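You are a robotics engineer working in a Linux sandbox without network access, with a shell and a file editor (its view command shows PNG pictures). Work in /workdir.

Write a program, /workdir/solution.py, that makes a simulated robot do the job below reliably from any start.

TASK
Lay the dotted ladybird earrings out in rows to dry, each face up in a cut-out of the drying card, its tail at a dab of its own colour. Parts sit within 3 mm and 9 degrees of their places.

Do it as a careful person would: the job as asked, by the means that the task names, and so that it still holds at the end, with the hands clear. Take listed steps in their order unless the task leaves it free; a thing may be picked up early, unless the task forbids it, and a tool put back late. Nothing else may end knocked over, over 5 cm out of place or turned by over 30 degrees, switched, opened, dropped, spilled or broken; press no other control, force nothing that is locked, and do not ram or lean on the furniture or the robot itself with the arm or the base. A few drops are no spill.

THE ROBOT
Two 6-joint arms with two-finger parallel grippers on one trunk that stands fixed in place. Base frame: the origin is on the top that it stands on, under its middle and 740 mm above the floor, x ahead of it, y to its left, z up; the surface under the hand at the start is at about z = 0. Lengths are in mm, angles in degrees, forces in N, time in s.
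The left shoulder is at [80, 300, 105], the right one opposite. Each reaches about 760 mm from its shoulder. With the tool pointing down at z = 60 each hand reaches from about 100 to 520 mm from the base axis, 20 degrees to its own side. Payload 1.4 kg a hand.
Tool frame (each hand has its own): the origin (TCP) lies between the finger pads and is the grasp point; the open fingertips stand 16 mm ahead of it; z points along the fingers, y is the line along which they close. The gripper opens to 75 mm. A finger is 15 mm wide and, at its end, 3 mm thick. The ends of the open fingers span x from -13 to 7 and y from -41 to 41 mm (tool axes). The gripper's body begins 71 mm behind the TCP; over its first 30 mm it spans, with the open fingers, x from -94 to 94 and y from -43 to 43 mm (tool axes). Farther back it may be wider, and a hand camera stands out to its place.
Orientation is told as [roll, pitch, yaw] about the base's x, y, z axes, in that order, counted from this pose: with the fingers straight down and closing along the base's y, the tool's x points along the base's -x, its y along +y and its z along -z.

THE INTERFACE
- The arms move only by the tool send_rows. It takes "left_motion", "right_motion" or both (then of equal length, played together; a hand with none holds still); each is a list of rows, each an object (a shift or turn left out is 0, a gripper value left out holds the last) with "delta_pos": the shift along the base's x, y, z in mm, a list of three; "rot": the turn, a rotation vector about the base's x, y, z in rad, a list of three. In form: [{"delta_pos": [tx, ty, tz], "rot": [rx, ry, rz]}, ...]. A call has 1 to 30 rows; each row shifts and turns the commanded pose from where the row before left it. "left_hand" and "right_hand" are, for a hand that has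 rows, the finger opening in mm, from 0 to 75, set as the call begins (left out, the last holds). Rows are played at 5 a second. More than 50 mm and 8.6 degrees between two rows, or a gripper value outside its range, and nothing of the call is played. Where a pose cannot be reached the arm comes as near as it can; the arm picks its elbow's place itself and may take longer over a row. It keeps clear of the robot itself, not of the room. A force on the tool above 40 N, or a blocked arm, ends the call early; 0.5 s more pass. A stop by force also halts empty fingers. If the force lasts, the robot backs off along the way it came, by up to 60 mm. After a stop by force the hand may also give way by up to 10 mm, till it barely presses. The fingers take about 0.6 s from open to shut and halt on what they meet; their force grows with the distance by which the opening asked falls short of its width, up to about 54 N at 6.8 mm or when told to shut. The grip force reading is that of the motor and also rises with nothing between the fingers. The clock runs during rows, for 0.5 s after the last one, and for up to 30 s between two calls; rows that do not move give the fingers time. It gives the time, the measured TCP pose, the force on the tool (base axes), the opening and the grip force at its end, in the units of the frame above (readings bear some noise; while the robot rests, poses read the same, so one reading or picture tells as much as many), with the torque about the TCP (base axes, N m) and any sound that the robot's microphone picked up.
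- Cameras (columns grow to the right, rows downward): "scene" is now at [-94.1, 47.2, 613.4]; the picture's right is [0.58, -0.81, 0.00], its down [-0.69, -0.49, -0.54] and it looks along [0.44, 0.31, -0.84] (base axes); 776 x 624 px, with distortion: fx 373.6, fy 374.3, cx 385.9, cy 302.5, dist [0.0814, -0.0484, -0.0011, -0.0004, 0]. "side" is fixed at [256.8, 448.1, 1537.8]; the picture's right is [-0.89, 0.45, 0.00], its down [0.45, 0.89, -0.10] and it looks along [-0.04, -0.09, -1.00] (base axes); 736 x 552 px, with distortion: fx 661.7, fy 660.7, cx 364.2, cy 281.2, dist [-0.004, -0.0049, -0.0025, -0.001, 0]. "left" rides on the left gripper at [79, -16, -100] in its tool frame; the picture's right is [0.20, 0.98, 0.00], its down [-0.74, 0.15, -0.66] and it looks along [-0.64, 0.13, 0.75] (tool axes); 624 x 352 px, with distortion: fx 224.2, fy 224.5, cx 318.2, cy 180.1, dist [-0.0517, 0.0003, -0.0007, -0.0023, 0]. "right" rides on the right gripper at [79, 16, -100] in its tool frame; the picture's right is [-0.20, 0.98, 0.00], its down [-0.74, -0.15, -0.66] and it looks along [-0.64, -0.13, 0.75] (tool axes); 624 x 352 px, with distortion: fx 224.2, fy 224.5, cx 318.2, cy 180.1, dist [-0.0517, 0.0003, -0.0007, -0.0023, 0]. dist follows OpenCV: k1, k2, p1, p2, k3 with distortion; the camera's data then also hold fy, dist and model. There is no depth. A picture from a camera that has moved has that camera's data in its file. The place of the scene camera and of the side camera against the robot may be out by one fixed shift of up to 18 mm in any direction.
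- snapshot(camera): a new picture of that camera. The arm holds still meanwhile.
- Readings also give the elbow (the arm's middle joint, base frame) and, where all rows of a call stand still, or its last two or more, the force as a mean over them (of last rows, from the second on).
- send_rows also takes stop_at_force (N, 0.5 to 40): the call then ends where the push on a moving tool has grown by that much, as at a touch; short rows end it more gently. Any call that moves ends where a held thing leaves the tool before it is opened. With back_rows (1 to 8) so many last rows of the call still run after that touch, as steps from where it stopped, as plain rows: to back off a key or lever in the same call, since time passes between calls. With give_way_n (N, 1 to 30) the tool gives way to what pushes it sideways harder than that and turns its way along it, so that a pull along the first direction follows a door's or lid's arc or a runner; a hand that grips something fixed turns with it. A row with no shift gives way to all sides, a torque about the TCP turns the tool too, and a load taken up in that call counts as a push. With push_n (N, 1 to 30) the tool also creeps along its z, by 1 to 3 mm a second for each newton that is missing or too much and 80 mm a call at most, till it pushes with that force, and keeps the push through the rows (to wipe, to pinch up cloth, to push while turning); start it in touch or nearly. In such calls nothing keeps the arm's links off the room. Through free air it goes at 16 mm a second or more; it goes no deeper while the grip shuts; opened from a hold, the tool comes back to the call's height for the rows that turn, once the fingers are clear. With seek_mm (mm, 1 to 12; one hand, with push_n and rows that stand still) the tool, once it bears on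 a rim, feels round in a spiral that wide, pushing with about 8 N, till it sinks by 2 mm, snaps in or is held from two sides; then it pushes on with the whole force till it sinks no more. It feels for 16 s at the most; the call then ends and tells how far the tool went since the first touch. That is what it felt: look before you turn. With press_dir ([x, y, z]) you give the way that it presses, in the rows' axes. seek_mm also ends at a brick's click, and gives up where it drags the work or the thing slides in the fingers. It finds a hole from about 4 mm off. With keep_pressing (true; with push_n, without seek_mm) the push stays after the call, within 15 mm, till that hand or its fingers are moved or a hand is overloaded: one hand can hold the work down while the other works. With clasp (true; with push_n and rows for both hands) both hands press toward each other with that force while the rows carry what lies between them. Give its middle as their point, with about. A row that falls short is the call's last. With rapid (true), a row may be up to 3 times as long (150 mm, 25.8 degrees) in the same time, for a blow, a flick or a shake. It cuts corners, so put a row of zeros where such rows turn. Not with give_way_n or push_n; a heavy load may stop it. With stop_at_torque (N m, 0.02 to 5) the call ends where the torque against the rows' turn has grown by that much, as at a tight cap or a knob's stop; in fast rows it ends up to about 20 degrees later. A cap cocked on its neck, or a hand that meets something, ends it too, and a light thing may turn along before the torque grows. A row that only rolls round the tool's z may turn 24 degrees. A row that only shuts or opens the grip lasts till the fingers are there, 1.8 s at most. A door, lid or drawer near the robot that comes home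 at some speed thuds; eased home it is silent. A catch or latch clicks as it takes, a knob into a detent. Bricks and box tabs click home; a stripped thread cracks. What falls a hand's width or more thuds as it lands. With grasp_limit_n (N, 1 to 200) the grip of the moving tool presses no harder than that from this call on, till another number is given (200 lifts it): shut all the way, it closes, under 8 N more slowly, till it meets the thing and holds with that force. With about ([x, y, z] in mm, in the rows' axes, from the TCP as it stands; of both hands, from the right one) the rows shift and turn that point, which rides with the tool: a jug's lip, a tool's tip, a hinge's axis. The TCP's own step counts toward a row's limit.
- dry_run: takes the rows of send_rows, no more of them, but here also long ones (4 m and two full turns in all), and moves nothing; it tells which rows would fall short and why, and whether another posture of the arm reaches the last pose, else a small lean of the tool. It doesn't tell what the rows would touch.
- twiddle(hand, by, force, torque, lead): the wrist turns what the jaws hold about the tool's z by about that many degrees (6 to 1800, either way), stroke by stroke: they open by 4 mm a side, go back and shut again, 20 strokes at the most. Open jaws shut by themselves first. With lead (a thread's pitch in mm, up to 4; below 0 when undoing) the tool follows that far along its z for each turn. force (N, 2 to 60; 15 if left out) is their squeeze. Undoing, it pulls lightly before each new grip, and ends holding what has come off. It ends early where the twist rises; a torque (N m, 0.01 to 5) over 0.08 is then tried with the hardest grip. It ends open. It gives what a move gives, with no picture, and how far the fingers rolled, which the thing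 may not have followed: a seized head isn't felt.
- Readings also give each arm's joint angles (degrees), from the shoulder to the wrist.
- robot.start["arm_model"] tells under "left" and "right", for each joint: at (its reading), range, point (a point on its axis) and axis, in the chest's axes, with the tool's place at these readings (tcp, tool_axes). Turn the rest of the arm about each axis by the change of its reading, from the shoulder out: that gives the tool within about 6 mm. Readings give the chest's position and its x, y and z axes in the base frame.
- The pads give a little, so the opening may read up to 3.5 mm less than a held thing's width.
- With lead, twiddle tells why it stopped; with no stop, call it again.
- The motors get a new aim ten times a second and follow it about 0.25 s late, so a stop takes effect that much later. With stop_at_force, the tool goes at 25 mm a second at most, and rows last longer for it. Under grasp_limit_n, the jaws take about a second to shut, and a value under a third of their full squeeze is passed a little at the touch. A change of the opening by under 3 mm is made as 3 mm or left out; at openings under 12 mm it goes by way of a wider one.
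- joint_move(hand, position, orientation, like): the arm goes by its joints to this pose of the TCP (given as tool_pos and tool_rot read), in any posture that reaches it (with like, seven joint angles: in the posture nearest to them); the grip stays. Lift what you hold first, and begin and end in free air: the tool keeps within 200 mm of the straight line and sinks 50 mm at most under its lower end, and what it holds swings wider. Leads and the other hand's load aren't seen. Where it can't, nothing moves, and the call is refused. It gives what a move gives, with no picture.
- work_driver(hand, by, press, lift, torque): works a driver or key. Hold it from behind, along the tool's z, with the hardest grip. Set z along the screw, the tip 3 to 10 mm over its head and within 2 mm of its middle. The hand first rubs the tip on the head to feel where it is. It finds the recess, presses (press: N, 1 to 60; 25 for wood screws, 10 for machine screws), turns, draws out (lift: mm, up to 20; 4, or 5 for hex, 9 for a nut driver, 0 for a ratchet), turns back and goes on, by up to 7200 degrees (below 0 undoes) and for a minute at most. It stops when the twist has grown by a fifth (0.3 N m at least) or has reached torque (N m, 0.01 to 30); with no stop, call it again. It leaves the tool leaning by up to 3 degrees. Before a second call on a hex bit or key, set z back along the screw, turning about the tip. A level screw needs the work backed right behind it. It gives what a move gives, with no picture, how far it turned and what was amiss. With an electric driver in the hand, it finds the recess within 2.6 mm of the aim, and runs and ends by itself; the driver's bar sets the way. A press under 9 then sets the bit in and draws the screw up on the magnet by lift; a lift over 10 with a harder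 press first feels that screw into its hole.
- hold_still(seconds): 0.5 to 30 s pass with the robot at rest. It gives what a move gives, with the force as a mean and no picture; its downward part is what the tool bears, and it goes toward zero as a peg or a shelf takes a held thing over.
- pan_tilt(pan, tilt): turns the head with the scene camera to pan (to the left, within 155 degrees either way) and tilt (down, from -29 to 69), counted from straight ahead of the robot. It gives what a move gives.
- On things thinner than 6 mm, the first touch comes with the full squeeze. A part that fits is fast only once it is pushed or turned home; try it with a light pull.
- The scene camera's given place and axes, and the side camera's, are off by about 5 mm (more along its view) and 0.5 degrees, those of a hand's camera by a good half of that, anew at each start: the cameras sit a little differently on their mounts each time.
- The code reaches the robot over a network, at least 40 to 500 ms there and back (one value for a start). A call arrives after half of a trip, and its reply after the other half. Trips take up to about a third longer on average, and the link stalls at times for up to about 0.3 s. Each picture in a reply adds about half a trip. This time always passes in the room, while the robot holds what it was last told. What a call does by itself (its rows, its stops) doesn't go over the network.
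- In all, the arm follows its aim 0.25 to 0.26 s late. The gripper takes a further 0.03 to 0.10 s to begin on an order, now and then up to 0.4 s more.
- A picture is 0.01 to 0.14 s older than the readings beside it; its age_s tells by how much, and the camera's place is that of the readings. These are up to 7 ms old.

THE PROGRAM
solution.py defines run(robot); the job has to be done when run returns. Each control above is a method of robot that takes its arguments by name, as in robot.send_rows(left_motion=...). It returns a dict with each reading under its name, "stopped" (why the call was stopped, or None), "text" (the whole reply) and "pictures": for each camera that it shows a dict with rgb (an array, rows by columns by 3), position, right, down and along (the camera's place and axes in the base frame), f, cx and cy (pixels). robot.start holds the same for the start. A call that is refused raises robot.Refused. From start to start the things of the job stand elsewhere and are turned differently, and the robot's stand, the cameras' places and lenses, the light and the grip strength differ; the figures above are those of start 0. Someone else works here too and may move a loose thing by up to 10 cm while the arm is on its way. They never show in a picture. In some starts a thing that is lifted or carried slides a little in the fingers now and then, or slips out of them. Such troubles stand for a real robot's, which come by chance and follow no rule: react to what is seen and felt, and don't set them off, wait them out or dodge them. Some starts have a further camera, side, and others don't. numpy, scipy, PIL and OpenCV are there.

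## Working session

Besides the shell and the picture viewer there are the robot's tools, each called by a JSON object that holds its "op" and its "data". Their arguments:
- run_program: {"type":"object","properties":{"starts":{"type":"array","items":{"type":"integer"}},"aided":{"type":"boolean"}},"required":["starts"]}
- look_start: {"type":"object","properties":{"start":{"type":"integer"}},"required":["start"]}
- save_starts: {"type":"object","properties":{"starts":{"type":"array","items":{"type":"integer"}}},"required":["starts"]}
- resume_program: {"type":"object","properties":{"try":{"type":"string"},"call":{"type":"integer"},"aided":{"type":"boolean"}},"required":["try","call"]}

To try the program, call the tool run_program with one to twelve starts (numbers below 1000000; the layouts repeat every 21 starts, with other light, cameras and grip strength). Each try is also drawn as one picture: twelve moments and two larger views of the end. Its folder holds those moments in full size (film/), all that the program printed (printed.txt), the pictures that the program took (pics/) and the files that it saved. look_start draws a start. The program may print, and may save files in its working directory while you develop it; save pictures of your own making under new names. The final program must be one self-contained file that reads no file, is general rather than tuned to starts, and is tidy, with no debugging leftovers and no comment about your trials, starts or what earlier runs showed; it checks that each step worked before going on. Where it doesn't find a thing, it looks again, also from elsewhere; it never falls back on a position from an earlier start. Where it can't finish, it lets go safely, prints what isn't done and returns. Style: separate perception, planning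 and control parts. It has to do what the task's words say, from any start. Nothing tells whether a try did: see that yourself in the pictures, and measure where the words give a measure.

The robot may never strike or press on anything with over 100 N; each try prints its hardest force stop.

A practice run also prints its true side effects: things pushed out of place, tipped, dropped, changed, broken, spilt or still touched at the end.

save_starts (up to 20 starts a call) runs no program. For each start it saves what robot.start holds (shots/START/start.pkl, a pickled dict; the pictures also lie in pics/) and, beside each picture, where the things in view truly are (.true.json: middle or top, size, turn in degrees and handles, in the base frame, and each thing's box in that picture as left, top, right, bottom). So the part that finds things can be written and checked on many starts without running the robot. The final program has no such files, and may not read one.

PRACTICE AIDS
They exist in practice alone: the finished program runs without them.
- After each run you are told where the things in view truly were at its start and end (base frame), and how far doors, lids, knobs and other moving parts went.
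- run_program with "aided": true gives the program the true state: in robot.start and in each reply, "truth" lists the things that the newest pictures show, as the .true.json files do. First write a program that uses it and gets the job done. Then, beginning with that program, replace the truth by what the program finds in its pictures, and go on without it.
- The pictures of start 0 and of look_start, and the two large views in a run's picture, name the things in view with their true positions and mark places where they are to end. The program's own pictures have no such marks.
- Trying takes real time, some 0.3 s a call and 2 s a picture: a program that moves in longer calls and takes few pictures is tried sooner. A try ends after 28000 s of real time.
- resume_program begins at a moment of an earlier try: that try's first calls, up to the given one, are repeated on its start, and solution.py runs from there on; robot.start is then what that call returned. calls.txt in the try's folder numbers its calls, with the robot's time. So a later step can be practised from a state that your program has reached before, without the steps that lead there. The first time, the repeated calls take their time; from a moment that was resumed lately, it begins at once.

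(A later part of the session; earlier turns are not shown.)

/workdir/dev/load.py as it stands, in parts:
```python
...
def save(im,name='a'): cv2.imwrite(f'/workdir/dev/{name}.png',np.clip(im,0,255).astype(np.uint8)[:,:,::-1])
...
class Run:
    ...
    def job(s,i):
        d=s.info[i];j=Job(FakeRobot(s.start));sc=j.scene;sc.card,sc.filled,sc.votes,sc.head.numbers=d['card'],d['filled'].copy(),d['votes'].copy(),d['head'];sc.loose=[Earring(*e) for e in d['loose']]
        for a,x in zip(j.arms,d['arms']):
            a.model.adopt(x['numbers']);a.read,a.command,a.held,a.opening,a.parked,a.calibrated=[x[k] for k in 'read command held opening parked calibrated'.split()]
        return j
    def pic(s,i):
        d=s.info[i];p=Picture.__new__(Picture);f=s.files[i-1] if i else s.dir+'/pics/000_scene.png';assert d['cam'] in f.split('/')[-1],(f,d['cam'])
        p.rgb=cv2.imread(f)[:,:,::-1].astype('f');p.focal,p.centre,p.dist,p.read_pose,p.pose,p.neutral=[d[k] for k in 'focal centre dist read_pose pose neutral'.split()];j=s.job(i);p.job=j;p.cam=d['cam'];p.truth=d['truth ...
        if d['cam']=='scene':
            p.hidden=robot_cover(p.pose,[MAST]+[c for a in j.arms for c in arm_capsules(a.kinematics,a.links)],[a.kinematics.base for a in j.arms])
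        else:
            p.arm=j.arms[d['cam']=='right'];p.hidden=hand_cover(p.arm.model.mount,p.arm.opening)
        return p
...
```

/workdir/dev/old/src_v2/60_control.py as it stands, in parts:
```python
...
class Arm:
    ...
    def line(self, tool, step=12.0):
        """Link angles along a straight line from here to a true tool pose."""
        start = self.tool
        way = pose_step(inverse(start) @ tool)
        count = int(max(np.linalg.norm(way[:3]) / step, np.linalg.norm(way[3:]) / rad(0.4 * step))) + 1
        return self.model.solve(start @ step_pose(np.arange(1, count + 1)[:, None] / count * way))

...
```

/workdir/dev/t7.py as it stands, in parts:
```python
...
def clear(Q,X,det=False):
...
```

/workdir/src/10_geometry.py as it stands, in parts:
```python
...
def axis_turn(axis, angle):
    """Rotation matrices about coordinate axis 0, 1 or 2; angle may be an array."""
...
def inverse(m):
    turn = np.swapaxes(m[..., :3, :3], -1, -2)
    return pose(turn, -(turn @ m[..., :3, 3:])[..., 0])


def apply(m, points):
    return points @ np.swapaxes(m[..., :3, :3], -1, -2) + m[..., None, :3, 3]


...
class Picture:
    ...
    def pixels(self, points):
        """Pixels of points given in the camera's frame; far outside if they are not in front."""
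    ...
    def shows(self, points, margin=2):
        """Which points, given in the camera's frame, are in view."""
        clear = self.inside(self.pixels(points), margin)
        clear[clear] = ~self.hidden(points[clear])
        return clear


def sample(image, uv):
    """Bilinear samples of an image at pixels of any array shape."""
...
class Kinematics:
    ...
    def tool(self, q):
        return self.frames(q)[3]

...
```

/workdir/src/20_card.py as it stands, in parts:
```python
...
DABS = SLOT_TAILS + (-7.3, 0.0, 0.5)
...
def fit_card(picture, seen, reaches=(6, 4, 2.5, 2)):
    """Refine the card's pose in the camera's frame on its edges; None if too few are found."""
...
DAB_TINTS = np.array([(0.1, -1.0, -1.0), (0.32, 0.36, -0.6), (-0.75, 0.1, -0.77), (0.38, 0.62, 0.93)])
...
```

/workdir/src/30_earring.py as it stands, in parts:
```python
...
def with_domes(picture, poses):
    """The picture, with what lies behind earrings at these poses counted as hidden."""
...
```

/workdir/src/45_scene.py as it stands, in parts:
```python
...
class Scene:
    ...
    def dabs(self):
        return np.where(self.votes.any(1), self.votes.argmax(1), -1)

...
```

View /workdir/dev/a.png

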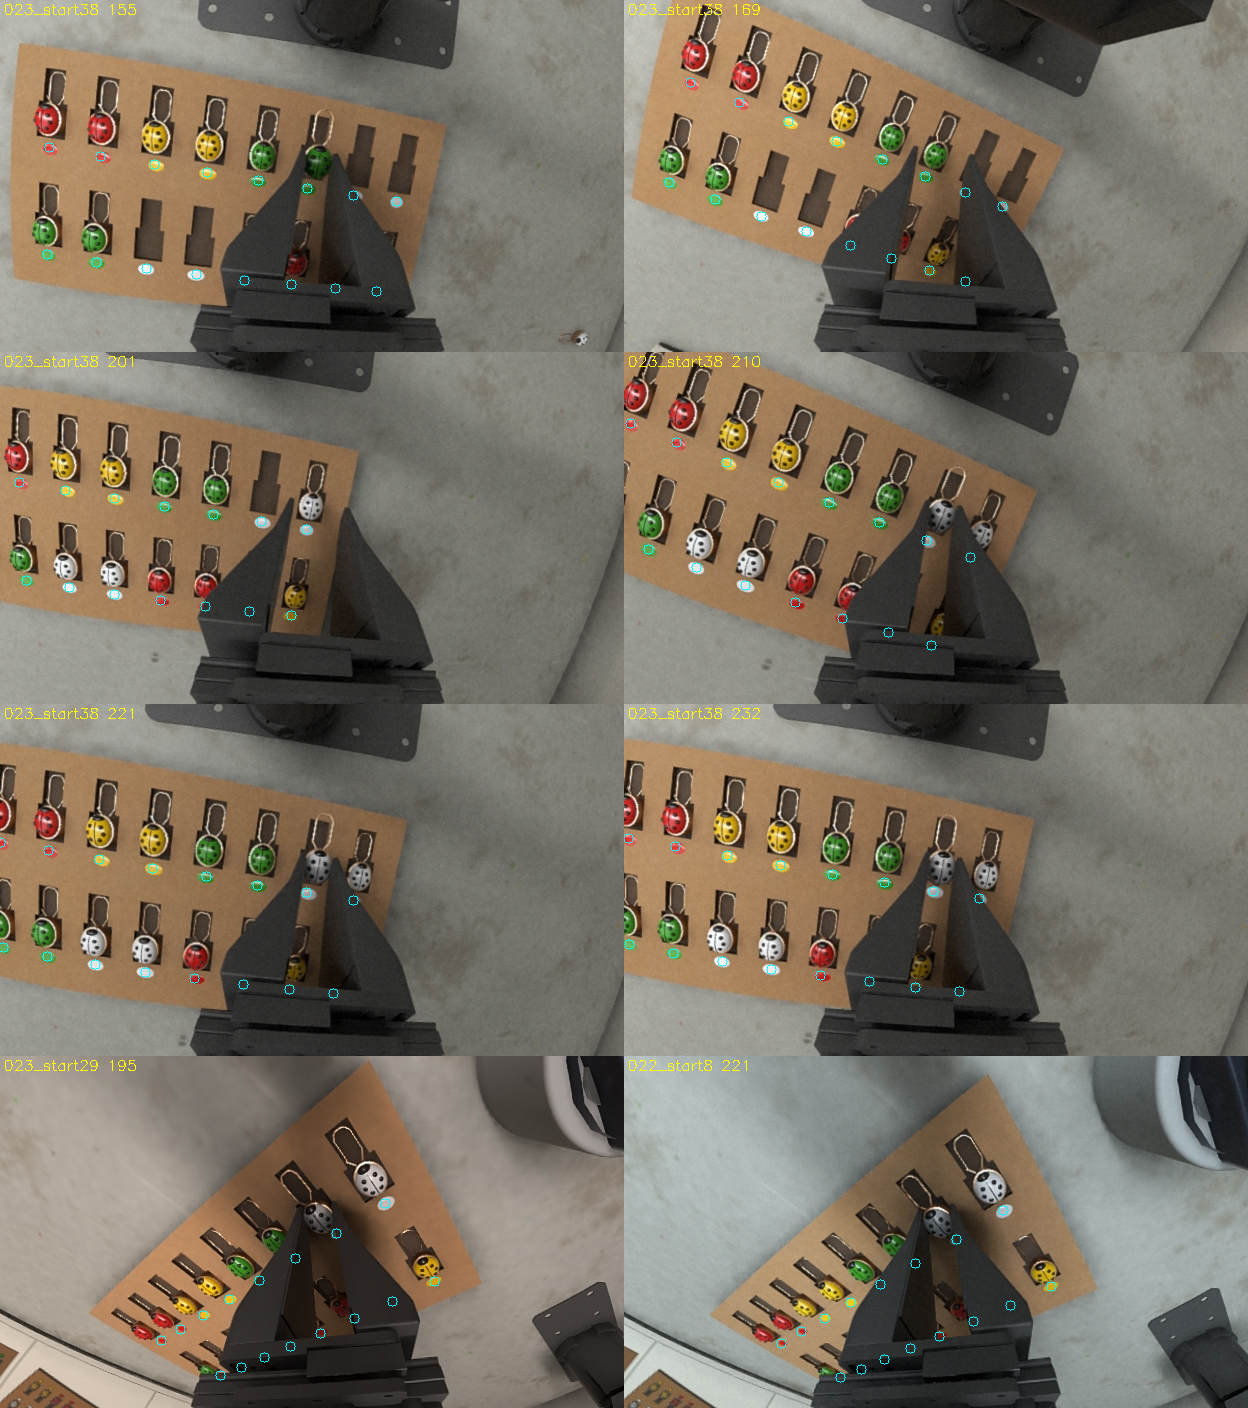

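```bash
cd /workdir; cat > dev/k13.py <<'E'
exec(open('/workdir/dev/load.py').read())
for n,i in (('023_start38',155),('023_start38',221),('023_start29',195)):
    R=Run(n); p=R.pic(i); sc=p.job.scene; arm=p.arm
    held=None if arm.held is None else arm.tool@arm.held
    q=with_domes(p,[*sc.seated]+([] if held is None else [held])); seen=inverse(p.pose)@sc.card
    seen=fit_card(q,seen,(8,6,4,2.5,2)).seen
    ring = 2.2 * axis_turn(2, np.arange(6) * np.pi / 3)[:, :, 0]
    offsets = np.vstack([ring, [(0, 0, 0), (0, 12, 0), (0, -12, 0), (-9, 0, 0)]])
    points = apply(seen, (DABS[:, None] + offsets).reshape(-1, 3)); clear=q.shows(points).reshape(16,-1)
    colours = sample(q.rgb, q.pixels(points)).reshape(len(DABS), -1, 3)
    tint = np.log((np.median(colours[:, :7], 1) + 4) / (np.median(colours[:, 7:], 1) + 4))
    for k in range(16): print(k,sc.dabs[k],''.join('.x'[int(not c)] for c in clear[k]),tint[k],np.linalg.norm(tint[k]-DAB_TINTS,axis=1),'%.2f'%(0.65*np.linalg.norm(tint[k])),np.median(colours[k,:7],0).round(),np.median(colours[k,7:],0).round())
    print()
E
python3 dev/k13.py
```

```text
0 0 .......... [ 0.25 -0.52 -0.19] [0.96 0.98 1.32 1.6 ] 0.40 [233.  83.  85.] [181. 143. 103.]
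1 0 .......... [ 0.24 -0.48 -0.2 ] [0.97 0.94 1.28 1.58] 0.37 [231.  86.  83.] [181. 142. 102.]
2 1 .......... [ 0.33  0.41 -0.04] [1.72 0.56 1.34 0.99] 0.34 [245. 206.  94.] [174. 136.  97.]
3 1 .......... [ 0.38  0.45 -0.07] [1.74 0.54 1.37 1.02] 0.38 [235. 198.  83.] [160. 125.  90.]
4 2 .......... [-0.57  0.21 -0.15] [1.62 1.01 0.65 1.5 ] 0.41 [ 82. 142.  68.] [148. 114.  80.]
5 2 ..x....x.. [-0.62  0.32 -0.35] [1.64 0.97 0.5  1.65] 0.50 [ 50. 104.  37.] [96. 74. 55.]
6 3 xxxxxxxx.x [-0.01 -0.02 -0.  ] [1.4  0.78 1.07 1.2 ] 0.02 [50. 50. 49.] [51. 51. 49.]
7 3 .......... [0.42 0.7  1.01] [2.65 1.65 2.21 0.12] 0.84 [176. 177. 175.] [114.  86.  61.]
8 2 .......... [-0.51  0.27 -0.06] [1.69 0.99 0.77 1.37] 0.37 [105. 182.  92.] [177. 138.  98.]
9 2 ........x. [-0.53  0.27 -0.09] [1.68 1.   0.74 1.41] 0.39 [100. 179.  88.] [173. 136.  96.]
10 3 xxxxxxxxxx [0.36 0.61 0.93] [2.53 1.55 2.1  0.02] 0.76 [243. 245. 244.] [168. 131.  94.]
11 3 xxxxxxxxxx [0.35 0.6  0.94] [2.53 1.56 2.1  0.04] 0.76 [230. 230. 232.] [161. 124.  88.]
12 0 xxxxxxxxxx [0.06 0.05 0.05] [1.48 0.76 1.15 1.1 ] 0.06 [56. 56. 55.] [52. 53. 53.]
13 0 xxxxxxxxxx [0.06 0.04 0.03] [1.47 0.76 1.14 1.11] 0.05 [52. 51. 50.] [49. 48. 48.]
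14 1 xxxxxxxxxx [ 0.03  0.   -0.02] [1.41 0.74 1.09 1.18] 0.02 [50. 50. 47.] [49. 50. 48.]
15 1 xxxxxxxxxx [-0.03 -0.02 -0.01] [1.4  0.78 1.06 1.21] 0.02 [46. 46. 44.] [47. 47. 45.]

0 0 xxxx..xx.x [ 0.24 -0.63 -0.31] [0.79 1.04 1.31 1.77] 0.48 [217.  69.  69.] [170. 133.  95.]
1 0 .......... [ 0.23 -0.47 -0.17] [0.99 0.94 1.28 1.55] 0.35 [213.  82.  79.] [169. 133.  95.]
2 1 .......... [ 0.35  0.42 -0.21] [1.64 0.4  1.28 1.15] 0.38 [232. 198.  74.] [162. 129.  92.]
3 1 .......... [ 0.37  0.43 -0.01] [1.76 0.6  1.39 0.96] 0.37 [225. 188.  85.] [154. 121.  86.]
4 2 .......... [-0.54  0.29 -0.07] [1.72 1.01 0.76 1.39] 0.40 [ 84. 153.  73.] [147. 113.  79.]
5 2 .......... [-0.68  0.2  -0.24] [1.62 1.08 0.55 1.63] 0.49 [ 67. 127.  55.] [136. 104.  71.]
6 3 .xx....x.. [0.65 0.93 1.22] [3.   1.94 2.57 0.51] 1.08 [163. 163. 161.] [83. 62. 45.]
7 3 xxxxxxxx.x [-0.06 -0.09 -0.05] [1.32 0.81 1.01 1.29] 0.08 [48. 47. 45.] [51. 52. 47.]
8 2 .xx....x.. [-0.45  0.29  0.04] [1.75 1.   0.88 1.26] 0.35 [103. 171.  90.] [163. 127.  87.]
9 2 .......... [-0.52  0.25 -0.07] [1.67 1.   0.75 1.4 ] 0.38 [ 96. 167.  84.] [165. 129.  91.]
10 3 ........x. [0.34 0.6  0.92] [2.51 1.54 2.08 0.04] 0.75 [229. 231. 231.] [161. 125.  90.]
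11 3 xxxxxxxxxx [0.32 0.57 0.92] [2.49 1.54 2.06 0.08] 0.73 [218. 219. 220.] [157. 123.  85.]
12 0 xxxxxxxxxx [ 0.2  -1.1  -0.78] [0.27 1.47 1.53 2.43] 0.88 [178.  33.  32.] [144. 108.  75.]
13 0 xxxxxxxxxx [0.06 0.05 0.11] [1.52 0.82 1.19 1.05] 0.08 [51. 50. 50.] [48. 48. 45.]
14 1 xxxxxxxxxx [-0.    0.04  0.01] [1.45 0.77 1.09 1.15] 0.03 [48. 48. 46.] [48. 46. 45.]
15 1 xxxxxxxxxx [-0.02  0.01  0.02] [1.44 0.78 1.08 1.17] 0.02 [46. 47. 45.] [47. 46. 44.]

0 0 xxxxxxxxxx [ 0.11 -1.27 -1.27] [0.38 1.78 1.69 2.91] 1.17 [205.  35.  24.] [184. 135.  94.]
1 0 xxxxxxxxxx [ 0.08 -1.22 -1.19] [0.29 1.7  1.62 2.82] 1.11 [203.  37.  27.] [187. 137.  97.]
2 1 xxxxxxxxxx [ 0.29  0.33 -0.92] [1.34 0.32 1.07 1.87] 0.66 [250. 191.  36.] [187. 137.  97.]
3 1 ..xx...x.x [ 0.35  0.39 -1.89] [1.67 1.29 1.59 2.83] 1.27 [254. 195.  10.] [178. 130.  90.]
4 2 xxxxxxxxxx [ 0.01  0.01 -0.  ] [1.42 0.76 1.08 1.17] 0.01 [49. 45. 42.] [48. 44. 42.]
5 2 xxxxxxxxxx [-0.09 -0.1  -0.  ] [1.36 0.86 1.03 1.27] 0.09 [26. 19. 15.] [29. 22. 15.]
6 3 xxxxxxx..x [-0.03  0.17  0.49] [1.9  1.16 1.46 0.75] 0.34 [40. 35. 32.] [41. 29. 18.]
7 3 .......... [0.3  0.57 0.9 ] [2.47 1.51 2.03 0.1 ] 0.72 [197. 186. 182.] [144. 103.  72.]
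8 2 xxxxxxxxxx [0.13 0.4  0.44] [2.01 1.06 1.53 0.59] 0.39 [59. 56. 55.] [51. 36. 34.]
9 2 xxxxxxxxxx [0.21 0.21 0.23] [1.73 0.85 1.39 0.83] 0.25 [23. 22. 22.] [18. 17. 16.]
10 3 xxxxxxxxxx [ 0.01  0.02 -0.  ] [1.43 0.76 1.08 1.17] 0.01 [27. 25. 24.] [27. 25. 24.]
11 3 xxxxxxxxxx [0.01 0.02 0.03] [1.45 0.78 1.11 1.14] 0.03 [42. 39. 37.] [42. 38. 36.]
12 0 xxxxxxxxxx [ 0.93 -0.48 -0.65] [1.04 1.04 1.79 2.01] 0.80 [108.  20.  15.] [40. 35. 32.]
13 0 xxxxxxxxxx [-0.1  -0.1  -0.06] [1.32 0.83 0.98 1.32] 0.10 [38. 34. 32.] [42. 38. 35.]
14 1 xxxxxxxxxx [-0.   -0.01  0.  ] [1.41 0.78 1.08 1.18] 0.01 [41. 37. 35.] [41. 38. 35.]
15 1 xxxxxxxxxx [ 0.31  0.36 -1.62] [1.51 1.02 1.39 2.56] 1.10 [214. 160.  12.] [155. 111.  78.]
```

```bash
cd /workdir; cat > dev/k14.py <<'E'
exec(open('/workdir/dev/load.py').read())
out=[]; rng=np.random.default_rng(0)
ring = 2.2 * axis_turn(2, np.arange(6) * np.pi / 3)[:, :, 0]
offsets = np.vstack([ring, [(0, 0, 0), (0, 12, 0), (0, -12, 0), (-9, 0, 0)]])
for d in sorted(glob.glob('/workdir/runs/02[123]_*')):
    try: R=Run(d.split('/')[-1])
    except Exception as e: continue
    ids=[k for k in R.info if k>3]; ids=list(rng.choice(ids,min(40,len(ids)),replace=False))+[1,2,3]
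    for i in ids:
        try: p=R.pic(int(i))
        except Exception as e: continue
        sc=R.job(max(int(i),5)).scene if i<4 else p.job.scene
        if sc.card is None: continue
        held=None if p.cam=='scene' or p.arm.held is None else p.arm.tool@p.arm.held
        q=with_domes(p,[*sc.seated]+([] if held is None else [held])); f=fit_card(q,inverse(p.pose)@sc.card,(8,6,4,2.5,2))
        if f is None or f.share<0.7 or f.count<120: continue
        for shift in ((0,0,0),(0,18,0),(-39,0,0),(0,330,0)):
            points = apply(f.seen, (DABS[:, None] +shift+ offsets).reshape(-1, 3)); clear=q.shows(points).reshape(16,-1).all(1)
            colours = sample(q.rgb, q.pixels(points)).reshape(len(DABS), -1, 3)
            tint = np.log((np.median(colours[:, :7], 1) + 4) / (np.median(colours[:, 7:], 1) + 4))
            out+=[(*tint[k],(0,0,1,1,2,2,3,3,2,2,3,3,0,0,1,1)[k] if not any(shift) else -1,p.cam=='scene') for k in np.flatnonzero(clear)]
        assert (sc.dabs==(0,0,1,1,2,2,3,3,2,2,3,3,0,0,1,1)).all() or print(d,i,sc.dabs) is None
np.save('/tmp/tints.npy',np.array(out))
E
time python3 dev/k14.py | sort | uniq | head; cat > dev/k15.py <<'E'
exec(open('/workdir/dev/load.py').read())
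T=np.load('/tmp/tints.npy'); im=np.full((600,1500,3),255,np.uint8)
for k,(a,b) in enumerate(((0,2),(1,2),(0,1))):
    P=lambda t:(int(500*k+280+130*t[a]),int(230-130*t[b]))
    for v in np.arange(-2,1.6,.5): cv2.line(im,P([v if j==a else -2.5 for j in range(3)]),P([v if j==a else 1.5 for j in range(3)]),(220,220,220) if v else (0,0,0)); cv2.line(im,P([v if j==b else -2 for j in range(3)]),P([v if j==b else 1.5 for j in range(3)]),(220,220,220) if v else (0,0,0))
    for t in T[np.argsort(T[:,3])]: cv2.circle(im,P(t),1,[(255,0,0),(220,170,0),(0,170,0),(0,120,255),(150,150,150)][int(t[3])],-1)
save(im); print(len(T))
E
python3 dev/k15.py
```

```text
/workdir/runs/021_start10 1 [ 0  0  1  1  2  2  3  3  2  2  3  3  0 -1  1  1]
/workdir/runs/021_start10 2 [ 0  0  1  1  2  2  3  3  2  2  3  3  0 -1  1  1]
/workdir/runs/021_start14 1 [ 0  0 -1  1  2  2  3  3  2  2  3  3  0  0  1  1]
/workdir/runs/021_start14 2 [ 0  0 -1  1  2  2  3  3  2  2  3  3  0  0  1  1]
/workdir/runs/021_start14 7 [ 0  0 -1  1  2  2  3  3  2  2  3  3  0  0  1  1]
/workdir/runs/021_start7 1 [ 0  0 -1 -1  2  2  3  3  2  2  3  3  0  0 -1 -1]
/workdir/runs/021_start7 2 [ 0  0 -1 -1  2  2  3  3  2  2  3  3  0  0 -1 -1]
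/workdir/runs/021_start7 3 [ 0  0 -1 -1  2  2  3  3  2  2  3  3  0  0 -1 -1]
/workdir/runs/021_start7 7 [ 0  0  1  1  2  2  3  3  2  2  3  3  0  0  1 -1]
/workdir/runs/022_start1 1 [ 0  0  1  1  2  2  3  3  2  2  3  3  0  0 -1 -1]
29787
real	0m53.821s
user	0m52.579s
sys	0m0.750s
```

View /workdir/dev/a.png

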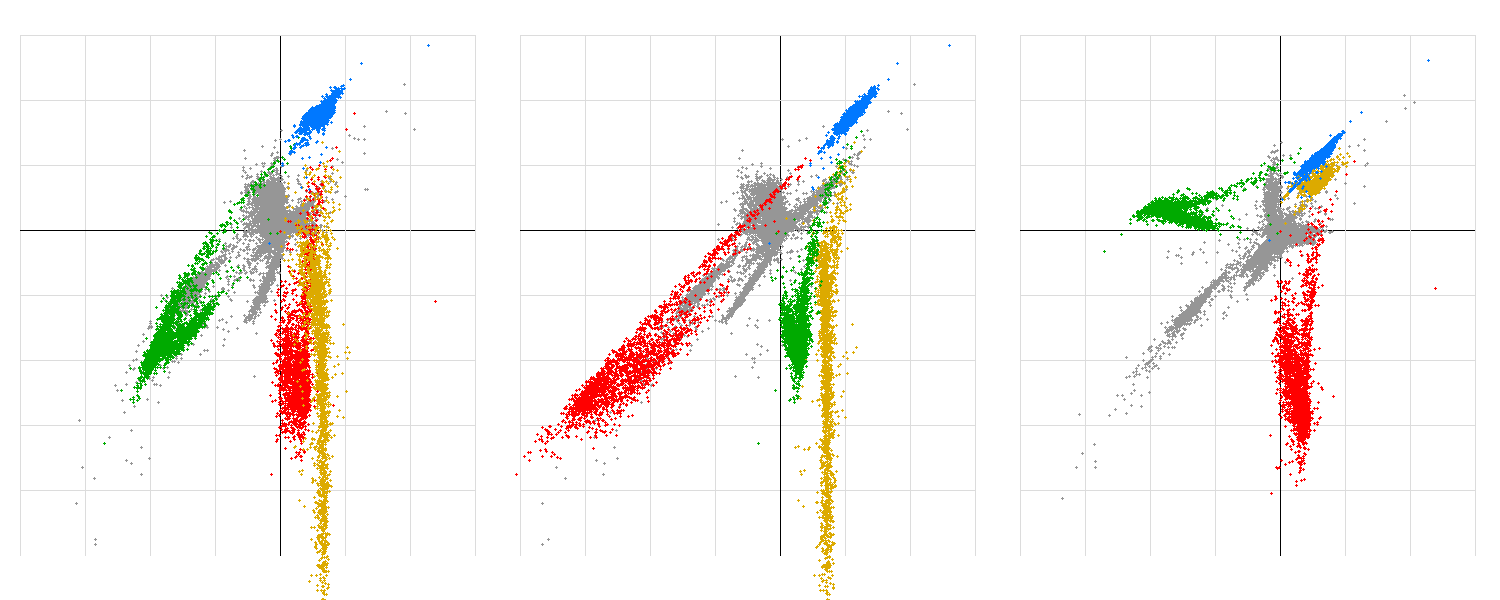

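```bash
cd /workdir; wc -l src/*; cat src/00_head.py src/10_geometry.py src/15_hand.py
```

```text
    18 src/00_head.py
   293 src/10_geometry.py
    59 src/15_hand.py
   174 src/20_card.py
   195 src/30_earring.py
   138 src/35_room.py
   110 src/40_model.py
   205 src/45_scene.py
   383 src/50_plan.py
   216 src/60_control.py
   400 src/70_job.py
  2191 total
"""Lay the ladybird earrings into the cut-outs of the drying card.

Parts: geometry, perception, planning, control and the job that ties them together.
Lengths are in mm and angles in radians unless a name says otherwise.
"""
import re
from contextlib import suppress
from copy import copy
from dataclasses import dataclass

import cv2
import numpy as np
from scipy import ndimage
from scipy.optimize import least_squares
from scipy.spatial.distance import cdist
from scipy.spatial.transform import Rotation

rad = np.radians


# ======================================================================================
# Geometry: poses, cameras and the arm's kinematics
# ======================================================================================

def axis_turn(axis, angle):
    """Rotation matrices about coordinate axis 0, 1 or 2; angle may be an array."""
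    angle = np.asarray(angle, float)
    i, j = (axis + 1) % 3, (axis + 2) % 3
    m = np.zeros(angle.shape + (3, 3))
    m[..., axis, axis] = 1.0
    m[..., i, i] = m[..., j, j] = np.cos(angle)
    m[..., j, i] = np.sin(angle)
    m[..., i, j] = -np.sin(angle)
    return m


def pose(turn=np.eye(3), place=(0.0, 0.0, 0.0)):
    """4x4 poses from rotation matrices and positions (both may be batches)."""
    turn, place = np.asarray(turn, float), np.asarray(place, float)
    m = np.zeros(np.broadcast_shapes(turn.shape[:-2], place.shape[:-1]) + (4, 4))
    m[..., :3, :3], m[..., :3, 3], m[..., 3, 3] = turn, place, 1.0
    return m


def flat_pose(x, y, yaw, z=0.0):
    x, y, yaw, z = np.broadcast_arrays(x, y, yaw, z)
    return pose(axis_turn(2, yaw), np.stack([x, y, z], -1))


def step_pose(step):
    """The pose of a six-vector: shift, then rotation vector."""
    step = np.asarray(step, float)
    return pose(Rotation.from_rotvec(step[..., 3:]).as_matrix(), step[..., :3])


def pose_step(m):
    return np.concatenate([m[..., :3, 3], Rotation.from_matrix(m[..., :3, :3]).as_rotvec()], -1)


def inverse(m):
    turn = np.swapaxes(m[..., :3, :3], -1, -2)
    return pose(turn, -(turn @ m[..., :3, 3:])[..., 0])


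def apply(m, points):
    return points @ np.swapaxes(m[..., :3, :3], -1, -2) + m[..., None, :3, 3]


def raised(m, height):
    return pose(place=(0.0, 0.0, height)) @ m


def yaw_of(m):
    return np.arctan2(m[..., 1, 0], m[..., 0, 0])


def tilt_of(m):
    return np.arccos(np.clip(m[..., 2, 2], -1.0, 1.0))


def wrapped(angle):
    return (angle + np.pi) % (2 * np.pi) - np.pi


def apart(a, b):
    """Level distance between two poses."""
    return np.linalg.norm(a[..., :2, 3] - b[..., :2, 3], axis=-1)


def sight_slope(camera, place):
    """How far the line of sight from a camera's pose to a place runs in x and y for each mm that it falls."""
    way = place - camera[..., :3, 3]
    return way[..., :2] / -way[..., 2:]


def levelled(m, z):
    return flat_pose(m[0, 3], m[1, 3], yaw_of(m), z)


def to_segment(points, a, b):
    way = b - a
    part = np.clip(((points - a) * way).sum(-1) / (way * way).sum(-1), 0, 1)
    return np.linalg.norm(points - a - part[..., None] * way, axis=-1)


def to_box(points, half):
    """Distance from a box round the origin; negative inside it."""
    out = np.abs(points) - half
    return np.linalg.norm(np.maximum(out, 0), axis=-1) + np.minimum(out.max(-1), 0)


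def disk(radius):
    size = 2 * max(1, int(round(radius))) + 1
    return cv2.getStructuringElement(cv2.MORPH_ELLIPSE, (size, size))


class Picture:
    """An image with its lens, the camera pose as read, and the best estimate of that pose.

    neutral is the bare table's colour in it; hidden tells which points of the camera's frame
    lie behind the robot.
    """

    def __init__(self, data):
        self.rgb = np.asarray(data["rgb"], np.float32)
        self.focal = np.array([data["f"], data.get("fy", data["f"])], float)
        self.centre = np.array([data["cx"], data["cy"]], float)
        self.dist = np.array(data.get("dist", np.zeros(5)), float)
        axes = np.array([data["right"], data["down"], data["along"]], float).T
        self.read_pose = pose(Rotation.from_matrix(axes).as_matrix(), data["position"])
        self.pose = self.read_pose
        self.neutral = np.median(self.rgb.reshape(-1, 3), 0)
        self.hidden = lambda points: np.zeros(points.shape[:-1], bool)

    def pixels(self, points):
        """Pixels of points given in the camera's frame; far outside if they are not in front."""
        depth = np.maximum(points[..., 2], 1e-3)
        x, y = points[..., 0] / depth, points[..., 1] / depth
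        k1, k2, p1, p2, k3 = self.dist
        r2 = x * x + y * y
        gain = 1 + r2 * (k1 + r2 * (k2 + r2 * k3))
        uv = np.stack([x * gain + 2 * p1 * x * y + p2 * (r2 + 2 * x * x),
                       y * gain + p1 * (r2 + 2 * y * y) + 2 * p2 * x * y], -1)
        widest = 1.35 * np.linalg.norm(self.centre / self.focal)
        return np.where((r2 < widest ** 2)[..., None], uv * self.focal + self.centre, -1e4)

    def project(self, points):
        return self.pixels(apply(inverse(self.pose), points))

    def inside(self, uv, margin=2):
        size = np.array(self.rgb.shape[1::-1])
        return np.all((uv >= margin) & (uv <= size - 1 - margin), -1)

    def shows(self, points, margin=2):
        """Which points, given in the camera's frame, are in view."""
        clear = self.inside(self.pixels(points), margin)
        clear[clear] = ~self.hidden(points[clear])
        return clear


def sample(image, uv):
    """Bilinear samples of an image at pixels of any array shape."""
    flat = np.asarray(uv, np.float32).reshape(-1, 2)
    layers = image[None] if image.ndim == 2 else np.moveaxis(image, -1, 0)
    values = [ndimage.map_coordinates(layer, flat.T[::-1], order=1, mode="nearest")
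              for layer in layers]
    return np.stack(values, -1).reshape(uv.shape[:-1] + image.shape[2:])


class TopView:
    """Pictures laid on a level plane, white-balanced; each cell comes from the one that faces it best."""

    def __init__(self, pictures, middle, half, scale, z):
        self.scale, self.corner = scale, np.asarray(middle) - half
        rows, columns = np.indices((2 * np.asarray(half)[::-1] / scale).astype(int) + 1)
        self.points = np.dstack([self.corner[0] + scale * columns, self.corner[1] + scale * rows, z + 0 * rows])
        self.rgb = np.ones(rows.shape + (3,), np.float32)
        self.source, facing = np.full(rows.shape, -1), np.zeros(rows.shape)
        for index, picture in enumerate(pictures):
            points = apply(inverse(picture.pose), self.points)
            cosine = points[..., 2] / np.linalg.norm(points, axis=-1)
            better = cosine > facing
            better[better] = picture.shows(points[better])
            self.rgb[better] = sample(picture.rgb, picture.pixels(points[better])) / picture.neutral
            self.source[better], facing[better] = index, cosine[better]
        self.valid = self.source >= 0

    def blurred(self, image, width):
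        """The mean over the valid cells within about width mm."""
        weight = self.valid.astype(np.float32).reshape(self.valid.shape + (1,) * (image.ndim - 2))
        total, weight = (cv2.GaussianBlur(np.float32(layers), (0, 0), width / self.scale).reshape(layers.shape)
                         for layers in (image * weight, weight))
        return total / np.maximum(weight, 1e-3)

    def cells(self, points):
        """Row and column indices of the cells nearest to these points."""
        at = np.rint((np.asarray(points)[..., :2] - self.corner) / self.scale).astype(int)
        return tuple(np.clip(at[..., 1 - k], 0, size - 1) for k, size in enumerate(self.valid.shape))


TOOL_DOWN = np.diag([-1.0, 1.0, -1.0])
WRIST_TO_TCP = np.array([44.3, 0.0, 166.2])
TIP_DEPTH = 16.0
TIP = np.array([0.0, 0.0, TIP_DEPTH])


class Kinematics:
    """One arm. Its joints: azimuth, shoulder, elbow, wrist pitch, wrist lean, tool roll."""

    SHOULDER, UPPER, FORE, BEND, WRIST = 20.0, 264.0, 252.24, np.arctan2(60.0, 245.0), 74.0

    def __init__(self, start, hand):
        model = start["arm_model"][hand]
        self.base = np.array(model["point"][0][:2] + [round(start["chest position"][2])], float)
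        limits = rad(np.array(model["range"], float)[[0, 1, 3, 4, 5, 6]])
        limits[0] = np.sort(limits[0] * np.sign(model["axis"][0][2]))
        limits[4] -= np.pi / 2
        self.low, self.high = limits.T

    def frames(self, q):
        """Poses of upper arm, forearm, wrist link and tool for joint angles q (may be a batch)."""
        q = np.asarray(q, float)

        def link(turn, length=0.0, offset=0.0):
            return pose(turn, (offset, 0.0, length))

        upper = (pose(axis_turn(2, q[..., 0]), self.base)
                 @ link(axis_turn(1, q[..., 1]), offset=self.SHOULDER))
        fore = upper @ link(axis_turn(1, q[..., 2] - self.BEND), self.UPPER)
        wrist = fore @ link(axis_turn(1, q[..., 3] + self.BEND), self.FORE)
        tool = (wrist @ link(axis_turn(0, q[..., 4]) @ axis_turn(2, q[..., 5]), self.WRIST)
                @ pose(place=WRIST_TO_TCP))
        return upper, fore, wrist, tool

    def tool(self, q):
        return self.frames(q)[3]

    def stance(self, q):
        """Postures as azimuth, the wrist's reach, the fingertips' height, pitch, lean and roll."""
        tool = self.tool(q)
        wrist = tool[..., :3, 3] - tool[..., :3, :3] @ WRIST_TO_TCP - self.base
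        return np.stack([q[..., 0], np.hypot(wrist[..., 0], wrist[..., 1]), (tool @ np.r_[TIP, 1])[..., 2],
                         q[..., 1:4].sum(-1), q[..., 4], q[..., 5]], -1)

    def posture(self, stance):
        """Joint angles for stances, elbow up; NaN where one is out of reach."""
        azimuth, reach, height, pitch, lean, roll = np.moveaxis(stance, -1, 0)
        drop = (axis_turn(1, pitch) @ axis_turn(0, lean) @ axis_turn(2, roll) @ (WRIST_TO_TCP + TIP))[..., 2]
        out = reach - self.SHOULDER - self.WRIST * np.sin(pitch)
        up = height - drop - self.base[2] - self.WRIST * np.cos(pitch)
        cosine = (out ** 2 + up ** 2 - self.UPPER ** 2 - self.FORE ** 2) / (2 * self.UPPER * self.FORE)
        bend = np.arccos(np.where(np.abs(cosine) <= 1, cosine, np.nan))
        shoulder = np.arctan2(out, up) - np.arctan2(self.FORE * np.sin(bend),
                                                    self.UPPER + self.FORE * np.cos(bend))
        elbow = bend + self.BEND
        return np.stack([azimuth, shoulder, elbow, pitch - shoulder - elbow, lean, roll], -1)

    def joints(self, tool):
        """Joint angles for tool poses."""
        wrist = tool[..., :3, 3] - tool[..., :3, :3] @ WRIST_TO_TCP - self.base
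        azimuth = np.arctan2(wrist[..., 1], wrist[..., 0])
        m = axis_turn(2, -azimuth) @ tool[..., :3, :3]
        return self.posture(np.stack([
            azimuth, np.hypot(wrist[..., 0], wrist[..., 1]), (tool @ np.r_[TIP, 1])[..., 2],
            np.arctan2(m[..., 0, 2], m[..., 2, 2]) % (2 * np.pi), -np.arcsin(np.clip(m[..., 1, 2], -1, 1)),
            np.arctan2(m[..., 1, 0], m[..., 1, 1])], -1))

    def slack(self, q):
        """The least angle to a joint's end or to a stretched elbow; negative if out of reach."""
        room = np.minimum(q - self.low, self.high - q).min(-1)
        return np.nan_to_num(np.minimum(room, q[..., 2] - self.BEND - rad(12)), nan=-1.0)


# The robot's own bulk. Capsules are (one end, other end, radius), spheres (x, y, z, radius).

MAST = (np.array([-10.0, 0.0, 0.0]), np.array([-150.0, 0.0, 560.0]), 38.0)
MAST_FOOT = (np.array([-28.0, 0.0, 44.0]), np.array([0.0, 0.0, 38.0]), 53.0)
PLATE_HALF = np.array([36.0, 101.0])
STAND = (np.array([0.0, -68.0, 43.0]), np.array([0.0, 68.0, 43.0]), 45.0)      # from the middle of the plate
UPPER_ARM = (np.array([8.0, 0.0, 33.0]), np.array([-44.0, 0.0, 254.0]), 42.0)   # in its own frame
SHOULDER_RADIUS = 47.0
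WRIST_SPHERES = np.array([(-65.0, 0, 74, 36), (0, 0, 0, 38), (0, 0, 40, 35)])
FINGERTIP_SPHERES = 8          # so many of the hand's spheres, the first, may rest on the table
FORE_SPHERES = np.array([(-8.0, 0, 0, 55), (-50, 0, 15, 48), (-35, 0, 85, 40), (-22, 0, 145, 38), (-10, 0, 200, 36)])


def hand_spheres(opening, lens):
    """Spheres that fill the hand, in the tool frame; lens is the camera's place there."""
    inner = opening / 2
    wide = max(inner + 30, 45)
    fingers = [(x, side * (inner + out), z, radius)
               for xs, out, z, radius in (((-4, 4), 1.7, 13.5, 2.5), ((-12, 2), 2.5, 2, 4),
                                          ((-22, 2), 4, -12, 6), ((-42, 0), 13, -43, 11))
               for x in xs for side in (-1, 1)]
    slab = [(x, y, -72, 16) for x in (-82, -44, -6) for y in np.linspace(16 - wide, wide - 16, 4)]
    corners = [(-89, y, -55, 5) for y in (-36, 0, 36)]
    motor = [(-44, 0, z, 32) for z in (-105, -135, -170)]
    camera = [(lens[0] + 5, 1.2 * lens[1], lens[2] - 14, 18), (25, lens[1] / 2, -115, 10), (52, lens[1], -112, 10)]
    return np.array(fingers + corners + slab + motor + camera, float)


def arm_capsules(kinematics, q):
    """Capsules that enclose an arm at these joint angles."""
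    upper, fore, wrist, tool = kinematics.frames(q)
    shoulder, elbow, lens = upper[:3, 3], fore[:3, 3], apply(tool, np.array([[85.0, 0, -110]]))[0]
    knuckle = apply(fore, FORE_SPHERES[1:2, :3])[0]
    palm, motor = apply(tool, np.array([[-40.0, 0, -68], -WRIST_TO_TCP]))
    return [(kinematics.base * (1, 1, 0), shoulder, SHOULDER_RADIUS), (shoulder, (shoulder + elbow) / 2, 36.0),
            ((shoulder + 2 * elbow) / 3, elbow, 55.0), (elbow, knuckle, 55.0), (knuckle, wrist[:3, 3], 42.0),
            (wrist[:3, 3], motor, 42.0), (motor, apply(wrist, WRIST_SPHERES[:1, :3])[0], 42.0),
            (motor, palm, 65.0), (palm, tool[:3, 3], 42.0), (palm, lens, 35.0)]


# ======================================================================================
# Perception: the hand in its own camera
# ======================================================================================
# Cross-sections of a finger in the tool frame: z, far x, near x, thickness.

FINGER = np.array([(-48.0, -34.0, 6.2, 22.5), (-12.0, -27.8, 6.4, 7.3), (TIP_DEPTH, -6.4, 5.85, 2.6)])
FINGER_GAP = 0.35


def finger_section(z):
    return [np.interp(z, FINGER[:, 0], column) for column in FINGER.T[1:]]


def hand_cover(mount, opening, margin=1.0):
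    """A test of which points, given in the camera's frame, the hand hides."""
    eye, x = mount[:3, 3], np.linspace(7.0, -35.0, 15)

    def hidden(points):
        way = apply(mount, points) - eye
        part = (x - eye[0]) / np.minimum(way[..., :1], -1e-3)
        y, z = np.abs(eye[1] + part * way[..., 1:2]), eye[2] + part * way[..., 2:]
        far, _, thickness = finger_section(z)
        depth = y - opening / 2 - FINGER_GAP
        finger = (z < TIP_DEPTH + margin) & (x > far - margin) & (depth > -margin) & (depth < thickness + margin)
        body = (z < FINGER[0, 0] + 2) & (y < 65)
        return ((finger | body) & (part < 1)).any(-1)

    return hidden


def finger_outline(opening):
    """Points on the outline of the wide-open fingers, and the way out of the finger at each."""
    z = np.arange(-11.0, 15.1, 1.5)
    far, near, thickness = finger_section(z)
    points, ways = [], []
    for side in (-1, 1):
        inner = side * (opening / 2 + FINGER_GAP)
        points += [np.c_[far, np.full(len(z), inner), z], np.c_[near, inner + side * thickness, z],
                   np.tile((near[-1], inner + side * thickness[-1] / 2, TIP_DEPTH), (4, 1))]
        ways += [np.tile((0, -side, 0), (len(z), 1)), np.tile((0, side, 0), (len(z), 1)),
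                 np.tile((0.7, 0, 0.7), (4, 1))]
    return np.vstack(points), np.vstack(ways)


def find_fingertips(pictures, mount, opening):
    """The middle between the fingertips in the camera's frame, from pictures of unlike backgrounds."""
    image = cv2.GaussianBlur(np.percentile([p.rgb.mean(-1) for p in pictures], 75, 0), (0, 0), 0.6)
    points, ways = finger_outline(opening)
    seen = inverse(mount)
    shifts = np.stack(np.meshgrid(*[np.arange(-6.0, 6.1)] * 3), -1).reshape(-1, 3)
    best = np.zeros(3)
    for step, width in ((1.2, 1.2), (0.3, 0.6), (0.08, 0.6)):
        trials = best + step * shifts
        outer, inner = (sample(image, pictures[0].pixels(apply(seen, points + way) + trials[:, None]))
                        for way in (width * ways, -width * ways))
        best = trials[(outer - inner).sum(1).argmax()]
    return apply(seen, TIP[None])[0] + best
```

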